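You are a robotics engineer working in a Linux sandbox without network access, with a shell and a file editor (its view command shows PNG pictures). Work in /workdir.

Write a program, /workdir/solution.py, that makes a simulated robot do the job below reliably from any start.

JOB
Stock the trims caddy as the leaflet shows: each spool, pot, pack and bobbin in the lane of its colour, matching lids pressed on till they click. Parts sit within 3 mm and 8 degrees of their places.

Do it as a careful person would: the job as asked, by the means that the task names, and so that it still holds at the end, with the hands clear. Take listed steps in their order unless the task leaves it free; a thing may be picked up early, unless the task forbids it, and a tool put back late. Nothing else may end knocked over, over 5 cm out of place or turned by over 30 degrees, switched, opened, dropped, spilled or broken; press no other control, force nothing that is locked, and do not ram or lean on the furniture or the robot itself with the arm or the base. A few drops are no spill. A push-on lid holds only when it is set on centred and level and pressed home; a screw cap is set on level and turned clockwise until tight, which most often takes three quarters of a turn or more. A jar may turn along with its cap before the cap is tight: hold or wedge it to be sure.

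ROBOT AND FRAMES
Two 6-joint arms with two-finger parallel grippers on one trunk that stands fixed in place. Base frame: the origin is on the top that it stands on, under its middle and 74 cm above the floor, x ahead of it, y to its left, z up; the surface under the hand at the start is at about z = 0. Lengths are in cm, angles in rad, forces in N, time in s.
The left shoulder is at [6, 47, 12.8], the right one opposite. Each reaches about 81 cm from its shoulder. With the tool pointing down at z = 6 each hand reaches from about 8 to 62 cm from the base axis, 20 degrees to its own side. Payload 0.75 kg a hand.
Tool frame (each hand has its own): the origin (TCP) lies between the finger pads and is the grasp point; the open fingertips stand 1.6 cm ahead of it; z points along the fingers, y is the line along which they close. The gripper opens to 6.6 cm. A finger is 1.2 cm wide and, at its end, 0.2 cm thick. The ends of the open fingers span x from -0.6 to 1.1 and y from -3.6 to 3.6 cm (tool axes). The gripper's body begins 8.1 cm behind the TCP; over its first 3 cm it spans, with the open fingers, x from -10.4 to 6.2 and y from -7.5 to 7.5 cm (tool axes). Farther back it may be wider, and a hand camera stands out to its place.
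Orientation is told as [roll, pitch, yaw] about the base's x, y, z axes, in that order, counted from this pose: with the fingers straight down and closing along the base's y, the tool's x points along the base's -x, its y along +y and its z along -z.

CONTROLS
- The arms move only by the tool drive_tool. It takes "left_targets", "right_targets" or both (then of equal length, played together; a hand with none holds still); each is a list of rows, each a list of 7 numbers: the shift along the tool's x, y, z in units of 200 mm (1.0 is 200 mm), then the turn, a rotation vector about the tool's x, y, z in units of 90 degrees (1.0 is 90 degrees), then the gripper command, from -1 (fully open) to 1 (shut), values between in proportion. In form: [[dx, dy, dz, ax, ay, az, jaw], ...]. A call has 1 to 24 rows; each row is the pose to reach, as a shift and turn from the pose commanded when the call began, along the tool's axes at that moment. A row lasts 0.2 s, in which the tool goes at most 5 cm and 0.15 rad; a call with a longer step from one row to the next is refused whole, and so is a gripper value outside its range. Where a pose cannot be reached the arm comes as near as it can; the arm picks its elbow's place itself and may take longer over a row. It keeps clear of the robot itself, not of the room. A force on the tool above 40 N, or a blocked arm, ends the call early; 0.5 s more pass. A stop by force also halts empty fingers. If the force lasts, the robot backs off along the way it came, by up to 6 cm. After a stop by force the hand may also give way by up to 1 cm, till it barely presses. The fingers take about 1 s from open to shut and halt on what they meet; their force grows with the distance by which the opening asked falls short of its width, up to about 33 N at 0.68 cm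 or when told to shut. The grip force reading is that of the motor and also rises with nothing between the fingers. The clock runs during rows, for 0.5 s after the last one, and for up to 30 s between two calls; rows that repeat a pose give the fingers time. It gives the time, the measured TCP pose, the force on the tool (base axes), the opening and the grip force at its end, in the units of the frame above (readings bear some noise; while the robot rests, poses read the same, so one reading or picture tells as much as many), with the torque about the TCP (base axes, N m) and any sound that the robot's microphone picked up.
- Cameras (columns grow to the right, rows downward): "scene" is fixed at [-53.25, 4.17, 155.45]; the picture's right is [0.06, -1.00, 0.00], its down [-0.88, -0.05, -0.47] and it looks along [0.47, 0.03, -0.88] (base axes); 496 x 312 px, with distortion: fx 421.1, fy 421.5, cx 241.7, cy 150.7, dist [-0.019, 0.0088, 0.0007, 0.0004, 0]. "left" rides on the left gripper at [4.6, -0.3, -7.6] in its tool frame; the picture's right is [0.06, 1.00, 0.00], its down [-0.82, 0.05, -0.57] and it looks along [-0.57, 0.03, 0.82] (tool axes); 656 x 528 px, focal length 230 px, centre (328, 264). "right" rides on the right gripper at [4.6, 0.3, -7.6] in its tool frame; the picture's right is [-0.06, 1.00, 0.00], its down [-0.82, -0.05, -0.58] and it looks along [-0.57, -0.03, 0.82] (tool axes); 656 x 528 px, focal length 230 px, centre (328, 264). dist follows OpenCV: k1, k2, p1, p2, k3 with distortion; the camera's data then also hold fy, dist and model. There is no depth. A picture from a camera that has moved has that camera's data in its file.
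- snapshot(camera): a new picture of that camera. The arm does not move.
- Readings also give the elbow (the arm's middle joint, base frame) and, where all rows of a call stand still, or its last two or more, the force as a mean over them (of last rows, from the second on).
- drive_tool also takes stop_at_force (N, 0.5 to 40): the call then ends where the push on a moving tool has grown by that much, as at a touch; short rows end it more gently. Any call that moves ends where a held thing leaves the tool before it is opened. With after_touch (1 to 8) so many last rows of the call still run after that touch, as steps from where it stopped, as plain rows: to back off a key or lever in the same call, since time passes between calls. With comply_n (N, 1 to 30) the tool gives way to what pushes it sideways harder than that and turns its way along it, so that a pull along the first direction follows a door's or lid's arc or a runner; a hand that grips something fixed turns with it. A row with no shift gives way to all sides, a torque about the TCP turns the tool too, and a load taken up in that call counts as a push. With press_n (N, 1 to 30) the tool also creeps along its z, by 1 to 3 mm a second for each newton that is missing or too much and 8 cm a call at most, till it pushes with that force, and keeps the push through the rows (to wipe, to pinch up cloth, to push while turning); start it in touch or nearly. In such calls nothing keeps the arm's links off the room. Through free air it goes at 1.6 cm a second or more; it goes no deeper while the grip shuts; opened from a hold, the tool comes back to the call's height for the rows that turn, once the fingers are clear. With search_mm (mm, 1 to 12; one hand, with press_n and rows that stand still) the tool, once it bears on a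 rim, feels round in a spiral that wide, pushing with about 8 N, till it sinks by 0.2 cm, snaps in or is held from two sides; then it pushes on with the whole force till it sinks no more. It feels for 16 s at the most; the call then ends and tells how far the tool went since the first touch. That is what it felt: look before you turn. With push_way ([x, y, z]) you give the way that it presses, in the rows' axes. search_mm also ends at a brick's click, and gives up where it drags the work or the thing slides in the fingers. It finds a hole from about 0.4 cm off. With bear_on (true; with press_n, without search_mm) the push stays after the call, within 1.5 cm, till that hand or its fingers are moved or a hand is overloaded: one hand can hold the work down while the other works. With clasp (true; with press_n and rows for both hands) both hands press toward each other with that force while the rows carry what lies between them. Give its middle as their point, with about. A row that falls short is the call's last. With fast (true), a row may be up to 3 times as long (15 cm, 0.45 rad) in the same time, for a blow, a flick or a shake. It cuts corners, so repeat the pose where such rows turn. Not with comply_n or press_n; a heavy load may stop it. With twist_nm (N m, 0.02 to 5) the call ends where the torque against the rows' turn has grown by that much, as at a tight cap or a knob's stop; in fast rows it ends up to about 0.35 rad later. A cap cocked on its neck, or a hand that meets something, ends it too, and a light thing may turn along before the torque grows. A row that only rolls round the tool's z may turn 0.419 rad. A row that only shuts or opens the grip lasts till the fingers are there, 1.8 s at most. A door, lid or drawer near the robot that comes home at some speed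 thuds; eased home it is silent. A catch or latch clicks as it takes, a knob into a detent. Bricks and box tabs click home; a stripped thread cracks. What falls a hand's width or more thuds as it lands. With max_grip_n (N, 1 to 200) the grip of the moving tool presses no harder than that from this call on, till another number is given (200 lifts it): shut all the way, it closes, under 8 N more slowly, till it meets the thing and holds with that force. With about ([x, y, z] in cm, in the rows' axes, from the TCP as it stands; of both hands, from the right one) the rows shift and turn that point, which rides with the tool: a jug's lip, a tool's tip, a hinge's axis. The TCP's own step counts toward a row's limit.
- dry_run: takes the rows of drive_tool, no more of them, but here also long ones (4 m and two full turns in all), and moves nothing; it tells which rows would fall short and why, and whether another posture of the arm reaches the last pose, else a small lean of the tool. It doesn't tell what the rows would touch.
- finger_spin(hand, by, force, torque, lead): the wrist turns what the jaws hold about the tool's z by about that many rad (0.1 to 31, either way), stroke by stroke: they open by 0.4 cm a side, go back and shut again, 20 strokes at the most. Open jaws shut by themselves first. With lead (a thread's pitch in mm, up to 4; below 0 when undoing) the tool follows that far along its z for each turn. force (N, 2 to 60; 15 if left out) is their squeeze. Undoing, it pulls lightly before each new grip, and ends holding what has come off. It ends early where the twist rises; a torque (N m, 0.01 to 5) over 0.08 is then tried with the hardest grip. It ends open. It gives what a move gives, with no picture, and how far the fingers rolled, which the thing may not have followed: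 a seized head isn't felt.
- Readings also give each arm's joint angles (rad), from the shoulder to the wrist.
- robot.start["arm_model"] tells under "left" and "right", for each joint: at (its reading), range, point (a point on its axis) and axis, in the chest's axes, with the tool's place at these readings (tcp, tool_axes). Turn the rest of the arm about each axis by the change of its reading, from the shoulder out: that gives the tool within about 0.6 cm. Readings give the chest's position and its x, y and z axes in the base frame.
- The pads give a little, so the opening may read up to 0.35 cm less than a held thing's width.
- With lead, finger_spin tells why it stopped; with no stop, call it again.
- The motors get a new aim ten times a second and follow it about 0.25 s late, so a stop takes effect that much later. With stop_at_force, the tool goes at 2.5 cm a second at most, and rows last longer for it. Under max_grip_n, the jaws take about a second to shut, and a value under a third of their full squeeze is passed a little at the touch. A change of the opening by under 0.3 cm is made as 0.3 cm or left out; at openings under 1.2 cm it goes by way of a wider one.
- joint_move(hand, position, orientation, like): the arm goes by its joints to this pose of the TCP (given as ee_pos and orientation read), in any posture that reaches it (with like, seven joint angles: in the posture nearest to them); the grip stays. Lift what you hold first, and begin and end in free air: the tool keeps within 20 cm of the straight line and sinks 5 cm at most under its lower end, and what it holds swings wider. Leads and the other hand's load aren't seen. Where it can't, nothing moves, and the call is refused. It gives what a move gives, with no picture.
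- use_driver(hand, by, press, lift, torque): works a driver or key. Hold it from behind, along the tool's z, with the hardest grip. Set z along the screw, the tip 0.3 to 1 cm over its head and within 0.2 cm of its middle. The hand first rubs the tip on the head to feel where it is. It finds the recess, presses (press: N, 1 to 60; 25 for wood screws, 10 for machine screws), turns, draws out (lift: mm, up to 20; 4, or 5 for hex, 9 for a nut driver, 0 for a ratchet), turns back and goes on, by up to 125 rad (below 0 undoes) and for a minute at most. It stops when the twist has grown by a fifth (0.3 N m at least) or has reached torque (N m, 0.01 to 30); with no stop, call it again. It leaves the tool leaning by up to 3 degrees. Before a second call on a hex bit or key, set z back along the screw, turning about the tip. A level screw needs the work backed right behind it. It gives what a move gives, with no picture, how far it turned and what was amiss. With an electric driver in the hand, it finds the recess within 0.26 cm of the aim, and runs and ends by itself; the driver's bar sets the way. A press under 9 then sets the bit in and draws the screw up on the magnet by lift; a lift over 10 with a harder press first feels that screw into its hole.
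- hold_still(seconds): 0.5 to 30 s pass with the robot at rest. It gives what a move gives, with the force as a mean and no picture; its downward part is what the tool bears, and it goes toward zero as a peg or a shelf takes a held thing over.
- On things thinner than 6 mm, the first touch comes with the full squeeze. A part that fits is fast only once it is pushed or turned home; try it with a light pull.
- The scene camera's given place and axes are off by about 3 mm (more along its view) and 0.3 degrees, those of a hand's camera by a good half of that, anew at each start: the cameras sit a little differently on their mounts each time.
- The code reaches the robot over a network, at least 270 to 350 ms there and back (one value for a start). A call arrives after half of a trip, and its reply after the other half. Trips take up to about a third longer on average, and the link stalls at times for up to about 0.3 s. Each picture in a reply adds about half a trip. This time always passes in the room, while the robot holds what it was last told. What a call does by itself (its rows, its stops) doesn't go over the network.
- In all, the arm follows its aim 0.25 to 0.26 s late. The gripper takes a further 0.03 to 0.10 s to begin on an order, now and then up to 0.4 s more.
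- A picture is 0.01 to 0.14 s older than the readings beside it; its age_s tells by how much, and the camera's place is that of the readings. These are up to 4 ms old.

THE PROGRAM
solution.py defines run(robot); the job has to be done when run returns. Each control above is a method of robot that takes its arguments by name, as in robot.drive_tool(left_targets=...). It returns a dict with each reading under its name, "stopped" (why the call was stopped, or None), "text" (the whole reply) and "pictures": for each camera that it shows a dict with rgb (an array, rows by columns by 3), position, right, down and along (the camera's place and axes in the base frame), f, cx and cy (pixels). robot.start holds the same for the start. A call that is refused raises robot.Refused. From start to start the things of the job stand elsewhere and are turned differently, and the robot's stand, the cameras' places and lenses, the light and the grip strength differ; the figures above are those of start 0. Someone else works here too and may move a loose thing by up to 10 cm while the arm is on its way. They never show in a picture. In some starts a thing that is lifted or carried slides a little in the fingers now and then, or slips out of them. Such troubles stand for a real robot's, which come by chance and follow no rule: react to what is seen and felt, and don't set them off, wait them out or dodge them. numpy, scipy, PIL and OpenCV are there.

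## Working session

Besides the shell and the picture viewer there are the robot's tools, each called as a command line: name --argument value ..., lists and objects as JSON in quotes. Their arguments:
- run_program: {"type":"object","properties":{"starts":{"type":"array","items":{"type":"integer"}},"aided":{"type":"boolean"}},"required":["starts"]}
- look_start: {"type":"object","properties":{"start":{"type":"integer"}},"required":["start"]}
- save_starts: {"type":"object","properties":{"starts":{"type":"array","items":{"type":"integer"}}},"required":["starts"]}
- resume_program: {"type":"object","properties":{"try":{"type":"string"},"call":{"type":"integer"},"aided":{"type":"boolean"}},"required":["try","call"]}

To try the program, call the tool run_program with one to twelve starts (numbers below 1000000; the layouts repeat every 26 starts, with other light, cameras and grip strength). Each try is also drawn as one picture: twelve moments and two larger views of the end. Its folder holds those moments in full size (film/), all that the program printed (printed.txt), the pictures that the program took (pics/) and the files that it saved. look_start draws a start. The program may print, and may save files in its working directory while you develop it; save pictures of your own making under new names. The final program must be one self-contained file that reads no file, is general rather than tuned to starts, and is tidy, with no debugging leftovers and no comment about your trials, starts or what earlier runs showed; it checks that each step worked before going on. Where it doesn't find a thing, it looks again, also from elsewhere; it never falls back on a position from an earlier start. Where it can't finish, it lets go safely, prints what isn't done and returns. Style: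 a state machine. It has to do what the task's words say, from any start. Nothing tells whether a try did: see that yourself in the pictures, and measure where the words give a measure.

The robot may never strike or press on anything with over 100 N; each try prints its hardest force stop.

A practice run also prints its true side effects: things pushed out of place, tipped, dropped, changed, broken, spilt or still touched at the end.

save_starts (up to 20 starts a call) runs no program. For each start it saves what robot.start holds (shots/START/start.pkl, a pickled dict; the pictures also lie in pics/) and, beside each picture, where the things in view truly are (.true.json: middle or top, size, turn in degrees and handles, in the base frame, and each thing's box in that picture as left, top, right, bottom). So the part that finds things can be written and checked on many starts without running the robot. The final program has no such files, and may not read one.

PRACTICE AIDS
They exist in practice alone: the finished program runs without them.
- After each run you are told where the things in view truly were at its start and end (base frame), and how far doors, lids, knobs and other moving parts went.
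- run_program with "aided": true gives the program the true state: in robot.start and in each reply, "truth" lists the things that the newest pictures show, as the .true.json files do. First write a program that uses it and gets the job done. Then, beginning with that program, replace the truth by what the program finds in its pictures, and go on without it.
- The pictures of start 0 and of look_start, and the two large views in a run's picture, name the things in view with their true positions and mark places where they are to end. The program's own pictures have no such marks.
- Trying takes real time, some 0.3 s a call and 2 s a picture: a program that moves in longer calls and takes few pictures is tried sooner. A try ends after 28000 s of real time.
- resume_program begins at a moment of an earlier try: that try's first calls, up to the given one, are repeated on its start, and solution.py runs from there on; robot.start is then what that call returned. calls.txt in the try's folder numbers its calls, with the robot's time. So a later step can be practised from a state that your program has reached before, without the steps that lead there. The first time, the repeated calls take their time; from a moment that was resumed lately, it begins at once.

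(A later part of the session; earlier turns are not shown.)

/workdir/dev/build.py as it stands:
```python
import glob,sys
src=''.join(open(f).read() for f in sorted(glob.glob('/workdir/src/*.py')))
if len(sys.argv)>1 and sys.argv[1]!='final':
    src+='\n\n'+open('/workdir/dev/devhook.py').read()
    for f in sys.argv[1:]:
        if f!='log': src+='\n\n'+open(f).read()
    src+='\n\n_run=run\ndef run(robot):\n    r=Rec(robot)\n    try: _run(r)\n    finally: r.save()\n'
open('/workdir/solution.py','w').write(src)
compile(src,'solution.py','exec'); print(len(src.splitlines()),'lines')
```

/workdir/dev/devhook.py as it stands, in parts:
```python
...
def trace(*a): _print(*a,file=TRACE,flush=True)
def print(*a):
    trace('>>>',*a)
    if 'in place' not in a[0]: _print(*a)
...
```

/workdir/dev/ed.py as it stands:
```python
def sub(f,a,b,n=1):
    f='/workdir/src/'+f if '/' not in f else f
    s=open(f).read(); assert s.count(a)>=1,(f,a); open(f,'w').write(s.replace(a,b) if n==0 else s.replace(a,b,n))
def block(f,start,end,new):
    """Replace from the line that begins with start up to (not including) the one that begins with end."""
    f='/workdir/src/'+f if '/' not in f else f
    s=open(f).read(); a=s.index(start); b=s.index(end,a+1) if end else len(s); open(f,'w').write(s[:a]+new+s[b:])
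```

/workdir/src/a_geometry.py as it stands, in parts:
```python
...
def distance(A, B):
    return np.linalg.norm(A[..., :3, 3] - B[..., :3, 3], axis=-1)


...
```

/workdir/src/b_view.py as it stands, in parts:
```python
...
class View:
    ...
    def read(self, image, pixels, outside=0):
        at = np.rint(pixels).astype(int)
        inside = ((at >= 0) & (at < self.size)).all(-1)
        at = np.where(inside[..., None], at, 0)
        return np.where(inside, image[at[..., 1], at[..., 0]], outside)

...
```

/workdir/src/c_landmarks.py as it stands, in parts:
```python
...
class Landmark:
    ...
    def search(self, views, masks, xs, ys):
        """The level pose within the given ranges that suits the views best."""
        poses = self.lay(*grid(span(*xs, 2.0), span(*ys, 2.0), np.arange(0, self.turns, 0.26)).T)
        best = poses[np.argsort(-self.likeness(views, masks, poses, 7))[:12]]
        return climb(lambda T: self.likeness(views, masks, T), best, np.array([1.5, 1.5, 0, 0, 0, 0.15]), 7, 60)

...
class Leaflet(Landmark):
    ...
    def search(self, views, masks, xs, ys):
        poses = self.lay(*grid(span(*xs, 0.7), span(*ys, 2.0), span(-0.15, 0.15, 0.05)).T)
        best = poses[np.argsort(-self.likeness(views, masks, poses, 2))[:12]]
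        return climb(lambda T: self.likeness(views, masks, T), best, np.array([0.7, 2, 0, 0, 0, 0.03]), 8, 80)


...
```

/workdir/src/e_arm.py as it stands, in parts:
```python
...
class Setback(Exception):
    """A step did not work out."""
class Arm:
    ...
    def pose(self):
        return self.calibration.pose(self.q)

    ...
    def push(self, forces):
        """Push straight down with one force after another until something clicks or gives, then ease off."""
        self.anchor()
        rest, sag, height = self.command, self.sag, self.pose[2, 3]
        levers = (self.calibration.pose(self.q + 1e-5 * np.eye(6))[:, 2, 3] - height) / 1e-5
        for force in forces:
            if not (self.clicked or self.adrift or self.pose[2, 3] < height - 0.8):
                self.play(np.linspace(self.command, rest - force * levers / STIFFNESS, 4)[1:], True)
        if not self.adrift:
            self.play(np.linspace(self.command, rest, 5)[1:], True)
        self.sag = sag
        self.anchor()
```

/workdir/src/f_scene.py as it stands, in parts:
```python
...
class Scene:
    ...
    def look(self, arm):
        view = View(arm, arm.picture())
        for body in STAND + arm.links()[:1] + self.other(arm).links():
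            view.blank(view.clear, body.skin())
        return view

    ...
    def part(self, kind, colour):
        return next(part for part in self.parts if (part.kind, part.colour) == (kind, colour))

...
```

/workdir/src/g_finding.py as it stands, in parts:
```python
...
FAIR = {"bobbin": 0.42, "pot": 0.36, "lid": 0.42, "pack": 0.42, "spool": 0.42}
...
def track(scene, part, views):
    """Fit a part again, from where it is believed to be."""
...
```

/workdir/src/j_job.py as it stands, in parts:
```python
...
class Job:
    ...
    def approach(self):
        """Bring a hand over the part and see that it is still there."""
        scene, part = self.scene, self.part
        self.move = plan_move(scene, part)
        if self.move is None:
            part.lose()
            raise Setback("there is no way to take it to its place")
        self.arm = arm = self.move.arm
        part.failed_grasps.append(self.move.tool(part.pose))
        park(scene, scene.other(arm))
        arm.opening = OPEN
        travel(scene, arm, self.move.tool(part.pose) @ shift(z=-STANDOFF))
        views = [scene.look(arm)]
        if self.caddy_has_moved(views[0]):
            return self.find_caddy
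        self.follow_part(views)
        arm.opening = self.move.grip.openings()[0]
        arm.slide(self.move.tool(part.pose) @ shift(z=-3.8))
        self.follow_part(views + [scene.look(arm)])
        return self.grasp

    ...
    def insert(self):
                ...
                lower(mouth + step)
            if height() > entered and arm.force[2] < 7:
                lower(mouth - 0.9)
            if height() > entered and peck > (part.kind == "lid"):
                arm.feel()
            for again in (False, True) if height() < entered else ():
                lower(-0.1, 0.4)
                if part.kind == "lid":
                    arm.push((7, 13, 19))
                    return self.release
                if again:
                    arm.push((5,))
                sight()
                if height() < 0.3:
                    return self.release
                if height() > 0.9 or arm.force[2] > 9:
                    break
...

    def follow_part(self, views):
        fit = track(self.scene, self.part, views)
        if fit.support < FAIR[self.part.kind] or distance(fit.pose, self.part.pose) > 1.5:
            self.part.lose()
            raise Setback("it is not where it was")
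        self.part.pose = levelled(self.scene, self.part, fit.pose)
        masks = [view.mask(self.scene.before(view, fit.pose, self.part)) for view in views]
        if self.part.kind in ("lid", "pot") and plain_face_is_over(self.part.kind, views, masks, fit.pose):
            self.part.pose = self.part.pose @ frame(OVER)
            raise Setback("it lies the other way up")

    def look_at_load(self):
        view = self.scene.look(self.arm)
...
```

```bash
cd /workdir && awk '/approach pink pack/{f=1} f{print} /pink pack: in place/{exit}' runs/024_start62/trace.txt | grep -v "Caddy" | cut -c1-150; grep -B9 -A3 ">>> white bobbin: the fingers" runs/024_start62/trace.txt | cut -c1-150
```

```text
[370 723s] approach pink pack true at [31.0, 34.0, 2.9]|0
   plan left cost 0.2 lean 10 grip [0.51 0.   2.23] 10 rest None
   track #372 0.88/78 [-1.2 -0.2 -0.   0.  -0.1  0.1]
   track #374 0.84/156 [ 0.   0.3  0.2  0.1  0.4 -0.2]
[374 729s] grasp  
      slide #376 z 5.05 [ 0.6  0.6 -0.2] [ 0.8 -0.8  2. ] gap 3.01
   held #380 0.82/46 [ 0.4  0.2  1.5 -0.3  0.2  0.1] true at [30.8, 34.1, 8.5]|0
[380 739s] carry  
   held #382 0.76/42 [ 1.7 -0.1 -1.6 -0.  -5.2  0.1] true seat [-0.1 -0.1  7.4]|1
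[382 743s] insert  
   held #384 0.74/42 [ 0.   0.   0.3 -0.  -0.1  0.1] true seat [-0.2  0.1  3.9]|5
      slide #385 z 8.99 [ 0.1 -1.5  1.4] [ 1.  -1.1  2. ] gap 1.5
      slide #386 z 8.34 [ 0.8  0.4 -0.6] [ 0.7 -0.5  1.8] gap 1.5
      slide #387 z 7.69 [-0.1  0.8 -0.8] [-0.4  1.4  0.8] gap 1.5
      slide #388 z 6.89 [0.5 0.3 1.6] [ 0.5 -2.   6.5] gap 1.5
      slide #389 z 5.97 [ 0.1 -3.3  6.2] [ 1.8 -3.5  9.2] gap 1.5
   held #390 0.66/42 [-2.3  0.   4.3 -0.  -4.5  0.1] true seat [0.1 0.1 0.8]|13
   held #393 0.53/42 [-2.3 -0.5  6.   0.5 -1.6  0.1] true seat [-0.1  0.1  3.6]|20
      slide #394 z 7.86 [-0.1 -0.2 -0.8] [-3.4  6.6 -0.8] gap 1.5
      slide #395 z 7.21 [-0.2 -1.1  0.4] [ 1.5 -0.6  1.9] gap 1.5
      slide #396 z 6.56 [ 0.2 -0.8 -0.6] [ 0.6 -1.5  1.7] gap 1.5
      slide #397 z 5.76 [-0.1  0.7  5.8] [ 0.  -1.  13.7] gap 1.5
      feel [29.78  7.39  6.2 ] [-0.1  1.2  5.5]
   held #402 0.47/44 [-1.6 -0.   0.8  0.  -0.1 -0. ] true seat [0.2 0.2 2.9]|16
      slide #403 z 7.81 [ 0.9 -0.4  1.9] [-2.7  5.8 -0.1] gap 1.5
      slide #404 z 7.16 [-1.3 -1.6  1.2] [-0.4 -0.2  1. ] gap 1.5
      slide #405 z 6.51 [-0.1  1.4 -0.1] [-0.2 -2.3  2.7] gap 1.5
      slide #406 z 5.71 [-0.6  0.9  5. ] [-0.2  0.5 15.7] gap 1.5
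      feel [29.8   7.2   6.21] [-2.1  4.4  2.3]
   held #411 0.61/45 [ 2.4 -0.2 -1.6  0.2 12.2 -0.1] true seat [0.3 0.2 2.8]|17
      slide #412 z 8.13 [0.3 0.7 0.5] [ 4.4 -7.1 -0.2] gap 1.5
      slide #413 z 7.48 [ 0.7 -0.6  2.6] [-0.3  0.2  1.3] gap 1.5
      slide #414 z 6.83 [-0.4  0.1 -0.3] [ 1.5 -0.3  2. ] gap 1.5
      slide #415 z 6.03 [-0.6  0.6 -1.4] [ 0.3 -2.1  4.2] gap 1.5
      slide #416 z 5.11 [-0.6  0.5  7.6] [-2.8  3.6 11.4] gap 1.5
   held #417 0.73/43 [-0.7  0.1 -0.7 -0.1 -0.  -0.4] true seat [0.1 0.1 0.2]|5
>>> pink pack: it does not go in
[418 838s] recover  
[419 840s] carry  
   held #421 0.58/59 [ 2.3  0.2 -3.7 -0.5  4.7  0.6] true seat [0.  0.1 6.4]|5
[421 841s] insert  
   held #423 0.65/58 [ 0.3 -0.1 -0.2 -0.  -0.4  0.3] true seat [0.  0.1 3.5]|1
      slide #424 z 8.62 [0.2 0.8 1.1] [-0.2  0.1  1.7] gap 1.5
      slide #425 z 7.97 [-1.3 -0.3  0.8] [-0.6  0.1  1.7] gap 1.5
      slide #426 z 7.32 [1.6 0.9 1.1] [ 0.6 -1.6  2. ] gap 1.5
      slide #427 z 6.52 [-0.3 -0.8  0.5] [ 0.4 -0.6  2.4] gap 1.5
      slide #428 z 5.60 [-0.  -0.1  1.2] [-0.2  0.3  7.8] gap 1.5
   held #429 0.77/57 [ 0.2  0.2 -0.3  0.1 -0.3 -0.5] true seat [-0.1 -0.   0. ]|0
[429 854s] release  true seat [-0.1 -0.   0. ]|0
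   seated? pink pack [433] True true seat [-0.1 -0.   0. ]|0
>>> pink pack: in place
>>> pink bobbin: in place
[115 260s] choose  true seat [ 0.1 -0.   0. ]|0
[115 260s] approach white bobbin true at [23.2, -24.2, 1.3]|0
   plan right cost 2.3 lean 10 grip [0.51 0.   1.33] 10 rest None
   Caddy #117 0.64/700 [ 0.8  0.2  0.9  0.1 -0.1  0.1]
   track #117 0.96/68 [-0.1 -0.1  1.   0.2 -0.   0. ]
   track #119 0.48/149 [ 0.7 -0.   0.5  0.1 -0.1  0.1]
[119 267s] grasp  
      slide #121 z 2.82 [ 0.8 -0.4 -0.2] [0.6 0.9 1.8] gap 4.09
>>> white bobbin: the fingers did not close on it
[123 275s] recover  
[124 277s] choose  true at [29.9, -17.3, 1.3]|0
[124 277s] seek white bobbin true at [29.9, -17.3, 1.3]|0
```

```bash
cd /workdir && cat > /tmp/lids.py <<'EOF'
import re,glob
rows=[]
for f in sorted(glob.glob('/workdir/runs/0*/trace.txt')):
    run=f.split('/')[-2]
    if run[:3] not in('019','020','023','024'): continue
    L=open(f).read().split('\n'); name=None
    for i,l in enumerate(L):
        m=re.search(r'\] (approach|press) (\w+ \w+)',l)
        if m: name=m.group(2); st=m.group(1)
        if 'PUSH' in l and name.endswith('lid'):
            out=[];j=i+1
            while 'push #' in L[j] or 'drive_tool' in L[j]:
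                if 'push #' in L[j]:
                    v=re.findall(r'\[([^\]]*)\]',L[j]); out.append('%.0f/%.1f%s'%(float(v[1].split()[2]),float(v[0].split()[2]),'*' if 'True' in L[j] else ''))
                j+=1
            rest=L[j:j+6]; late=any('snap' in x for x in rest); z=[re.search(r'seat \[([^\]]*)\]',x) for x in rest if 'seated?' in x]
            rows.append((run,name,st,out,late,z[0].group(1).split()[2] if z and z[0] else ''))
import collections; C=collections.Counter()
for r in rows:
    k=next((i for i,x in enumerate(r[3]) if '*' in x),None); C[r[2],k,r[4]]+=1
    if k is None or r[2]=='press': print(*r)
print(C)
import numpy as np
F=[float(next(x for x in r[3] if '*' in x).split('/')[0]) for r in rows if r[2]=='approach' and any('*' in x for x in r[3])]; print(np.percentile(F,[0,10,25,50,75,90,100]))
print(collections.Counter(r[5] for r in rows if any('*' in x for x in r[3])))
EOF
python /tmp/lids.py
```

```text
019_start21 black lid approach ['14/-0.2', '20/-0.3', '26/-0.5', '7/-0.1'] False 0.2
019_start21 black lid press ['17/-0.3', '26/-0.5', '27/-1.7*', '5/-1.3*'] False 0.
019_start23 black lid approach ['10/-1.8', '16/-2.1', '22/-2.3', '4/-1.8'] False 0.2
019_start23 black lid press ['15/-0.3', '21/-1.0', '27/-1.7*', '4/-1.4*'] False 0.
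020_start36 pink lid approach ['11/-0.4', '17/-0.6', '20/-0.8', '2/-0.2'] False 0.2
020_start36 pink lid press ['17/-0.5', '23/-0.7', '25/-2.0*', '5/-1.2*'] False 0.
020_start40 black lid approach ['15/-0.2', '16/-0.4', '24/-0.6', '9/-0.1'] False 0.2
020_start40 black lid press ['9/-0.3', '17/-0.5', '23/-0.8', '28/-1.6*', '-2/-0.2*'] False 0.
020_start40 pink lid approach ['12/-0.1', '20/-0.4', '24/-0.5', '10/-0.0'] False 0.2
020_start40 pink lid press ['12/-1.3', '22/-1.5', '32/-2.5*', '3/-2.0*'] False 0.
020_start44 black lid approach ['6/-2.6', '10/-2.8', '13/-2.2', '-0/-1.5'] False 0.2
020_start44 black lid press ['15/-0.1', '21/-0.2', '26/-1.3*', '8/-1.1*'] False 0.
020_start44 white lid approach ['17/-0.0', '22/-0.2', '26/-0.7', '10/-0.8'] False 0.2
020_start44 white lid press ['12/-2.6*', '5/-2.6*'] False 0.
020_start45 pink lid approach ['16/-0.1', '21/-0.2', '26/-0.4', '5/-0.7'] False 0.2
020_start45 pink lid press ['17/-0.3', '26/-1.4*', '7/-1.1*'] False 0.
023_start52 black lid approach ['10/-0.4', '15/-0.5', '21/-0.6', '2/-0.1'] False 0.2
023_start52 black lid press ['18/-0.3', '24/-0.5', '33/-1.4*', '6/-1.1*'] False 0.
023_start52 pink lid approach ['15/-0.2', '18/-0.3', '22/-0.4', '6/0.1'] False 0.2
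023_start52 pink lid press ['17/-0.4', '23/-0.8', '29/-1.6*', '7/-1.3*'] False 0.
023_start53 white lid approach ['9/-0.1', '13/-0.4', '17/-0.6', '-1/1.3'] False 0.2
023_start53 white lid press ['17/-0.4', '20/-1.5*', '2/-1.2*'] False 0.
023_start55 black lid approach ['16/-1.1', '16/-1.2', '25/-1.4', '2/-0.8'] True 0.2
023_start56 pink lid approach ['13/-0.3', '18/-0.4', '23/-0.5', '3/-0.1'] True 0.2
023_start61 black lid approach ['10/-0.6', '19/-0.8', '26/-0.8', '4/-0.5'] True 0.2
023_start67 pink lid approach ['5/-0.1', '12/-0.2', '17/-0.3', '2/0.1'] False 0.2
023_start67 pink lid press ['10/-0.2', '13/-0.1', '19/-0.2', '24/-1.4*', '-2/-1.1*'] False 0.
023_start69 black lid approach ['15/-0.3', '22/-0.8', '23/-1.1', '6/-0.2'] False 0.2
023_start69 black lid press ['15/-0.9', '24/-1.1', '28/-2.2*', '0/-1.8*'] False 0.
023_start69 white lid approach ['17/-0.2', '19/-0.4', '23/-0.6', '9/-0.1'] True 0.2
023_start73 black lid approach ['20/-0.2', '27/-0.4', '31/-3.6', '6/-3.8'] False 0.7
024_start61 black lid approach ['8/-0.0', '15/-0.2', '19/-0.1', '6/-0.0'] False 0.2
024_start61 black lid press ['15/-0.4', '25/-0.7', '30/-1.8*', '7/-1.3*'] False 0.
024_start64 black lid approach ['6/-0.1', '11/-0.5', '14/-0.7', '-2/-0.0'] False 0.2
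024_start64 black lid press ['14/-1.0', '18/-1.9*', '2/-1.2*'] False 0.
024_start66 black lid approach ['14/-0.3', '18/-0.6', '21/-0.9', '3/0.0'] False 0.2
024_start66 black lid press ['16/-0.3', '22/-0.5', '29/-1.5*', '9/-1.4*'] False 0.
024_start70 black lid approach ['5/-0.2', '7/0.4', '13/0.5', '-1/0.9'] False 0.2
024_start70 black lid press ['16/-0.3', '22/-0.5', '29/-1.6*', '7/-1.4*'] False 0.
024_start70 pink lid approach ['12/-0.2', '20/-0.3', '22/-0.4', '4/0.1'] False 0.2
024_start70 pink lid press ['18/-0.4', '22/-0.5', '29/-1.5*', '7/-1.2*'] False 0.
024_start73 white lid approach ['12/-0.3', '18/-0.8', '24/-1.0', '4/-0.3'] True 0.2
024_start75 black lid approach ['14/-5.2', '18/-5.4', '24/-5.7', '2/-5.0'] True 0.2
024_start77 white lid approach ['11/-0.2', '18/-0.4', '25/-0.5', '3/0.0'] False 0.2
024_start77 white lid press ['18/-0.3', '23/-0.4', '30/-1.4*', '5/-1.2*'] False 0.
Counter({('approach', 2, False): 36, ('approach', 1, False): 35, ('approach', None, False): 20, ('approach', 0, False): 17, ('press', 2, False): 13, ('approach', 3, False): 7, ('approach', None, True): 6, ('press', 1, False): 3, ('press', 3, False): 2, ('press', 0, False): 1})
[ 2.  12.4 16.  20.  24.  26.  29. ]
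Counter({'0.': 114})
```

```bash
cd /workdir && cat > /tmp/ratio.py <<'EOF'
import re,glob,numpy as np
R=[]
for f in sorted(glob.glob('/workdir/runs/0*/trace.txt')):
    run=f.split('/')[-2]
    if run[:3]<'019': continue
    L=open(f).read().split('\n')
    for i,l in enumerate(L[:-6]):
        m=re.search(r'\] (approach|press) (\w+ \w+)',l)
        if m: name=m.group(2)
        a=re.search(r'track #(\d+) ([\d.]+)/(\d+)',l); b=re.search(r'track #(\d+) ([\d.]+)/(\d+)',L[i+1])
        if a and b: R.append((float(b.group(2))/float(a.group(2)),run,b.group(1),name,a.group(2),b.group(2),[x for x in L[i+2:i+7] if '>>>' in x]))
R.sort(); print(len(R))
for r in R[:16]: print('%.2f'%r[0],*r[1:])
EOF
python /tmp/ratio.py
```

```text
854
0.47 023_start61 72 black bobbin 0.92 0.43 ['>>> black bobbin: the fingers did not close on it']
0.50 020_start38 490 pink spool 0.72 0.36 ['>>> pink spool: it is not where it was']
0.50 024_start62 119 white bobbin 0.96 0.48 ['>>> white bobbin: the fingers did not close on it']
0.51 024_start71 232 black lid 0.77 0.39 ['>>> black lid: it is not where it was']
0.51 020_start51 113 pink bobbin 0.82 0.42 ['>>> pink bobbin: it is not where it was']
0.54 019_start29 142 pink bobbin 0.83 0.45 ['>>> pink bobbin: the fingers did not close on it']
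0.87 019_start33 273 black lid 0.76 0.66 []
0.87 020_start34 516 white spool 0.76 0.66 []
0.88 020_start36 282 black lid 0.77 0.68 []
0.89 020_start51 275 pink lid 0.62 0.55 []
0.89 019_start33 414 white pack 0.90 0.80 []
0.89 023_start52 433 white pack 0.91 0.81 []
0.89 022_start54 923 black spool 0.74 0.66 []
0.89 024_start76 335 pink pack 0.74 0.66 []
0.89 021_start39 756 pink spool 0.75 0.67 []
0.90 022_start54 1017 white spool 0.67 0.60 []
```

```bash
cd /workdir && python - <<'EOF'
exec(open('dev/ed.py').read())
sub('e_arm.py','''        """Push straight down with one force after another until something clicks or gives, then ease off."""
''','''        """Push straight down with one force after another until something clicks, gives or holds out; then ease off."""
''')
sub('e_arm.py','''            if not (self.clicked or self.adrift or self.pose[2, 3] < height - 0.8):
''','''            if not (self.clicked or self.adrift or self.pose[2, 3] < height - 0.8 or self.force[2] > 32):
''')
sub('j_job.py','arm.push((7, 13, 19))','arm.push((7, 13, 19, 24, 28, 32, 36))')
sub('j_job.py','''        self.follow_part(views)
''','''        support = self.follow_part(views)
''')
sub('j_job.py','''        self.follow_part(views + [scene.look(arm)])
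''','''        self.follow_part(views + [scene.look(arm)], 0.7 * support)
''')
sub('j_job.py','''    def follow_part(self, views):
        fit = track(self.scene, self.part, views)
        if fit.support < FAIR[self.part.kind] or distance(fit.pose, self.part.pose) > 1.5:
''','''    def follow_part(self, views, least=0.0):
        """Correct the part's pose by views from close by, and tell how well they support it."""
        fit = track(self.scene, self.part, views)
        if fit.support < max(FAIR[self.part.kind], least) or distance(fit.pose, self.part.pose) > 1.5:
''')
sub('j_job.py','''            raise Setback("it lies the other way up")
''','''            raise Setback("it lies the other way up")
        return fit.support
''')
EOF
awk 'length>120{print FILENAME":"FNR": "length": "$0}' src/*.py; python dev/build.py log
```

```text
2298 lines
```

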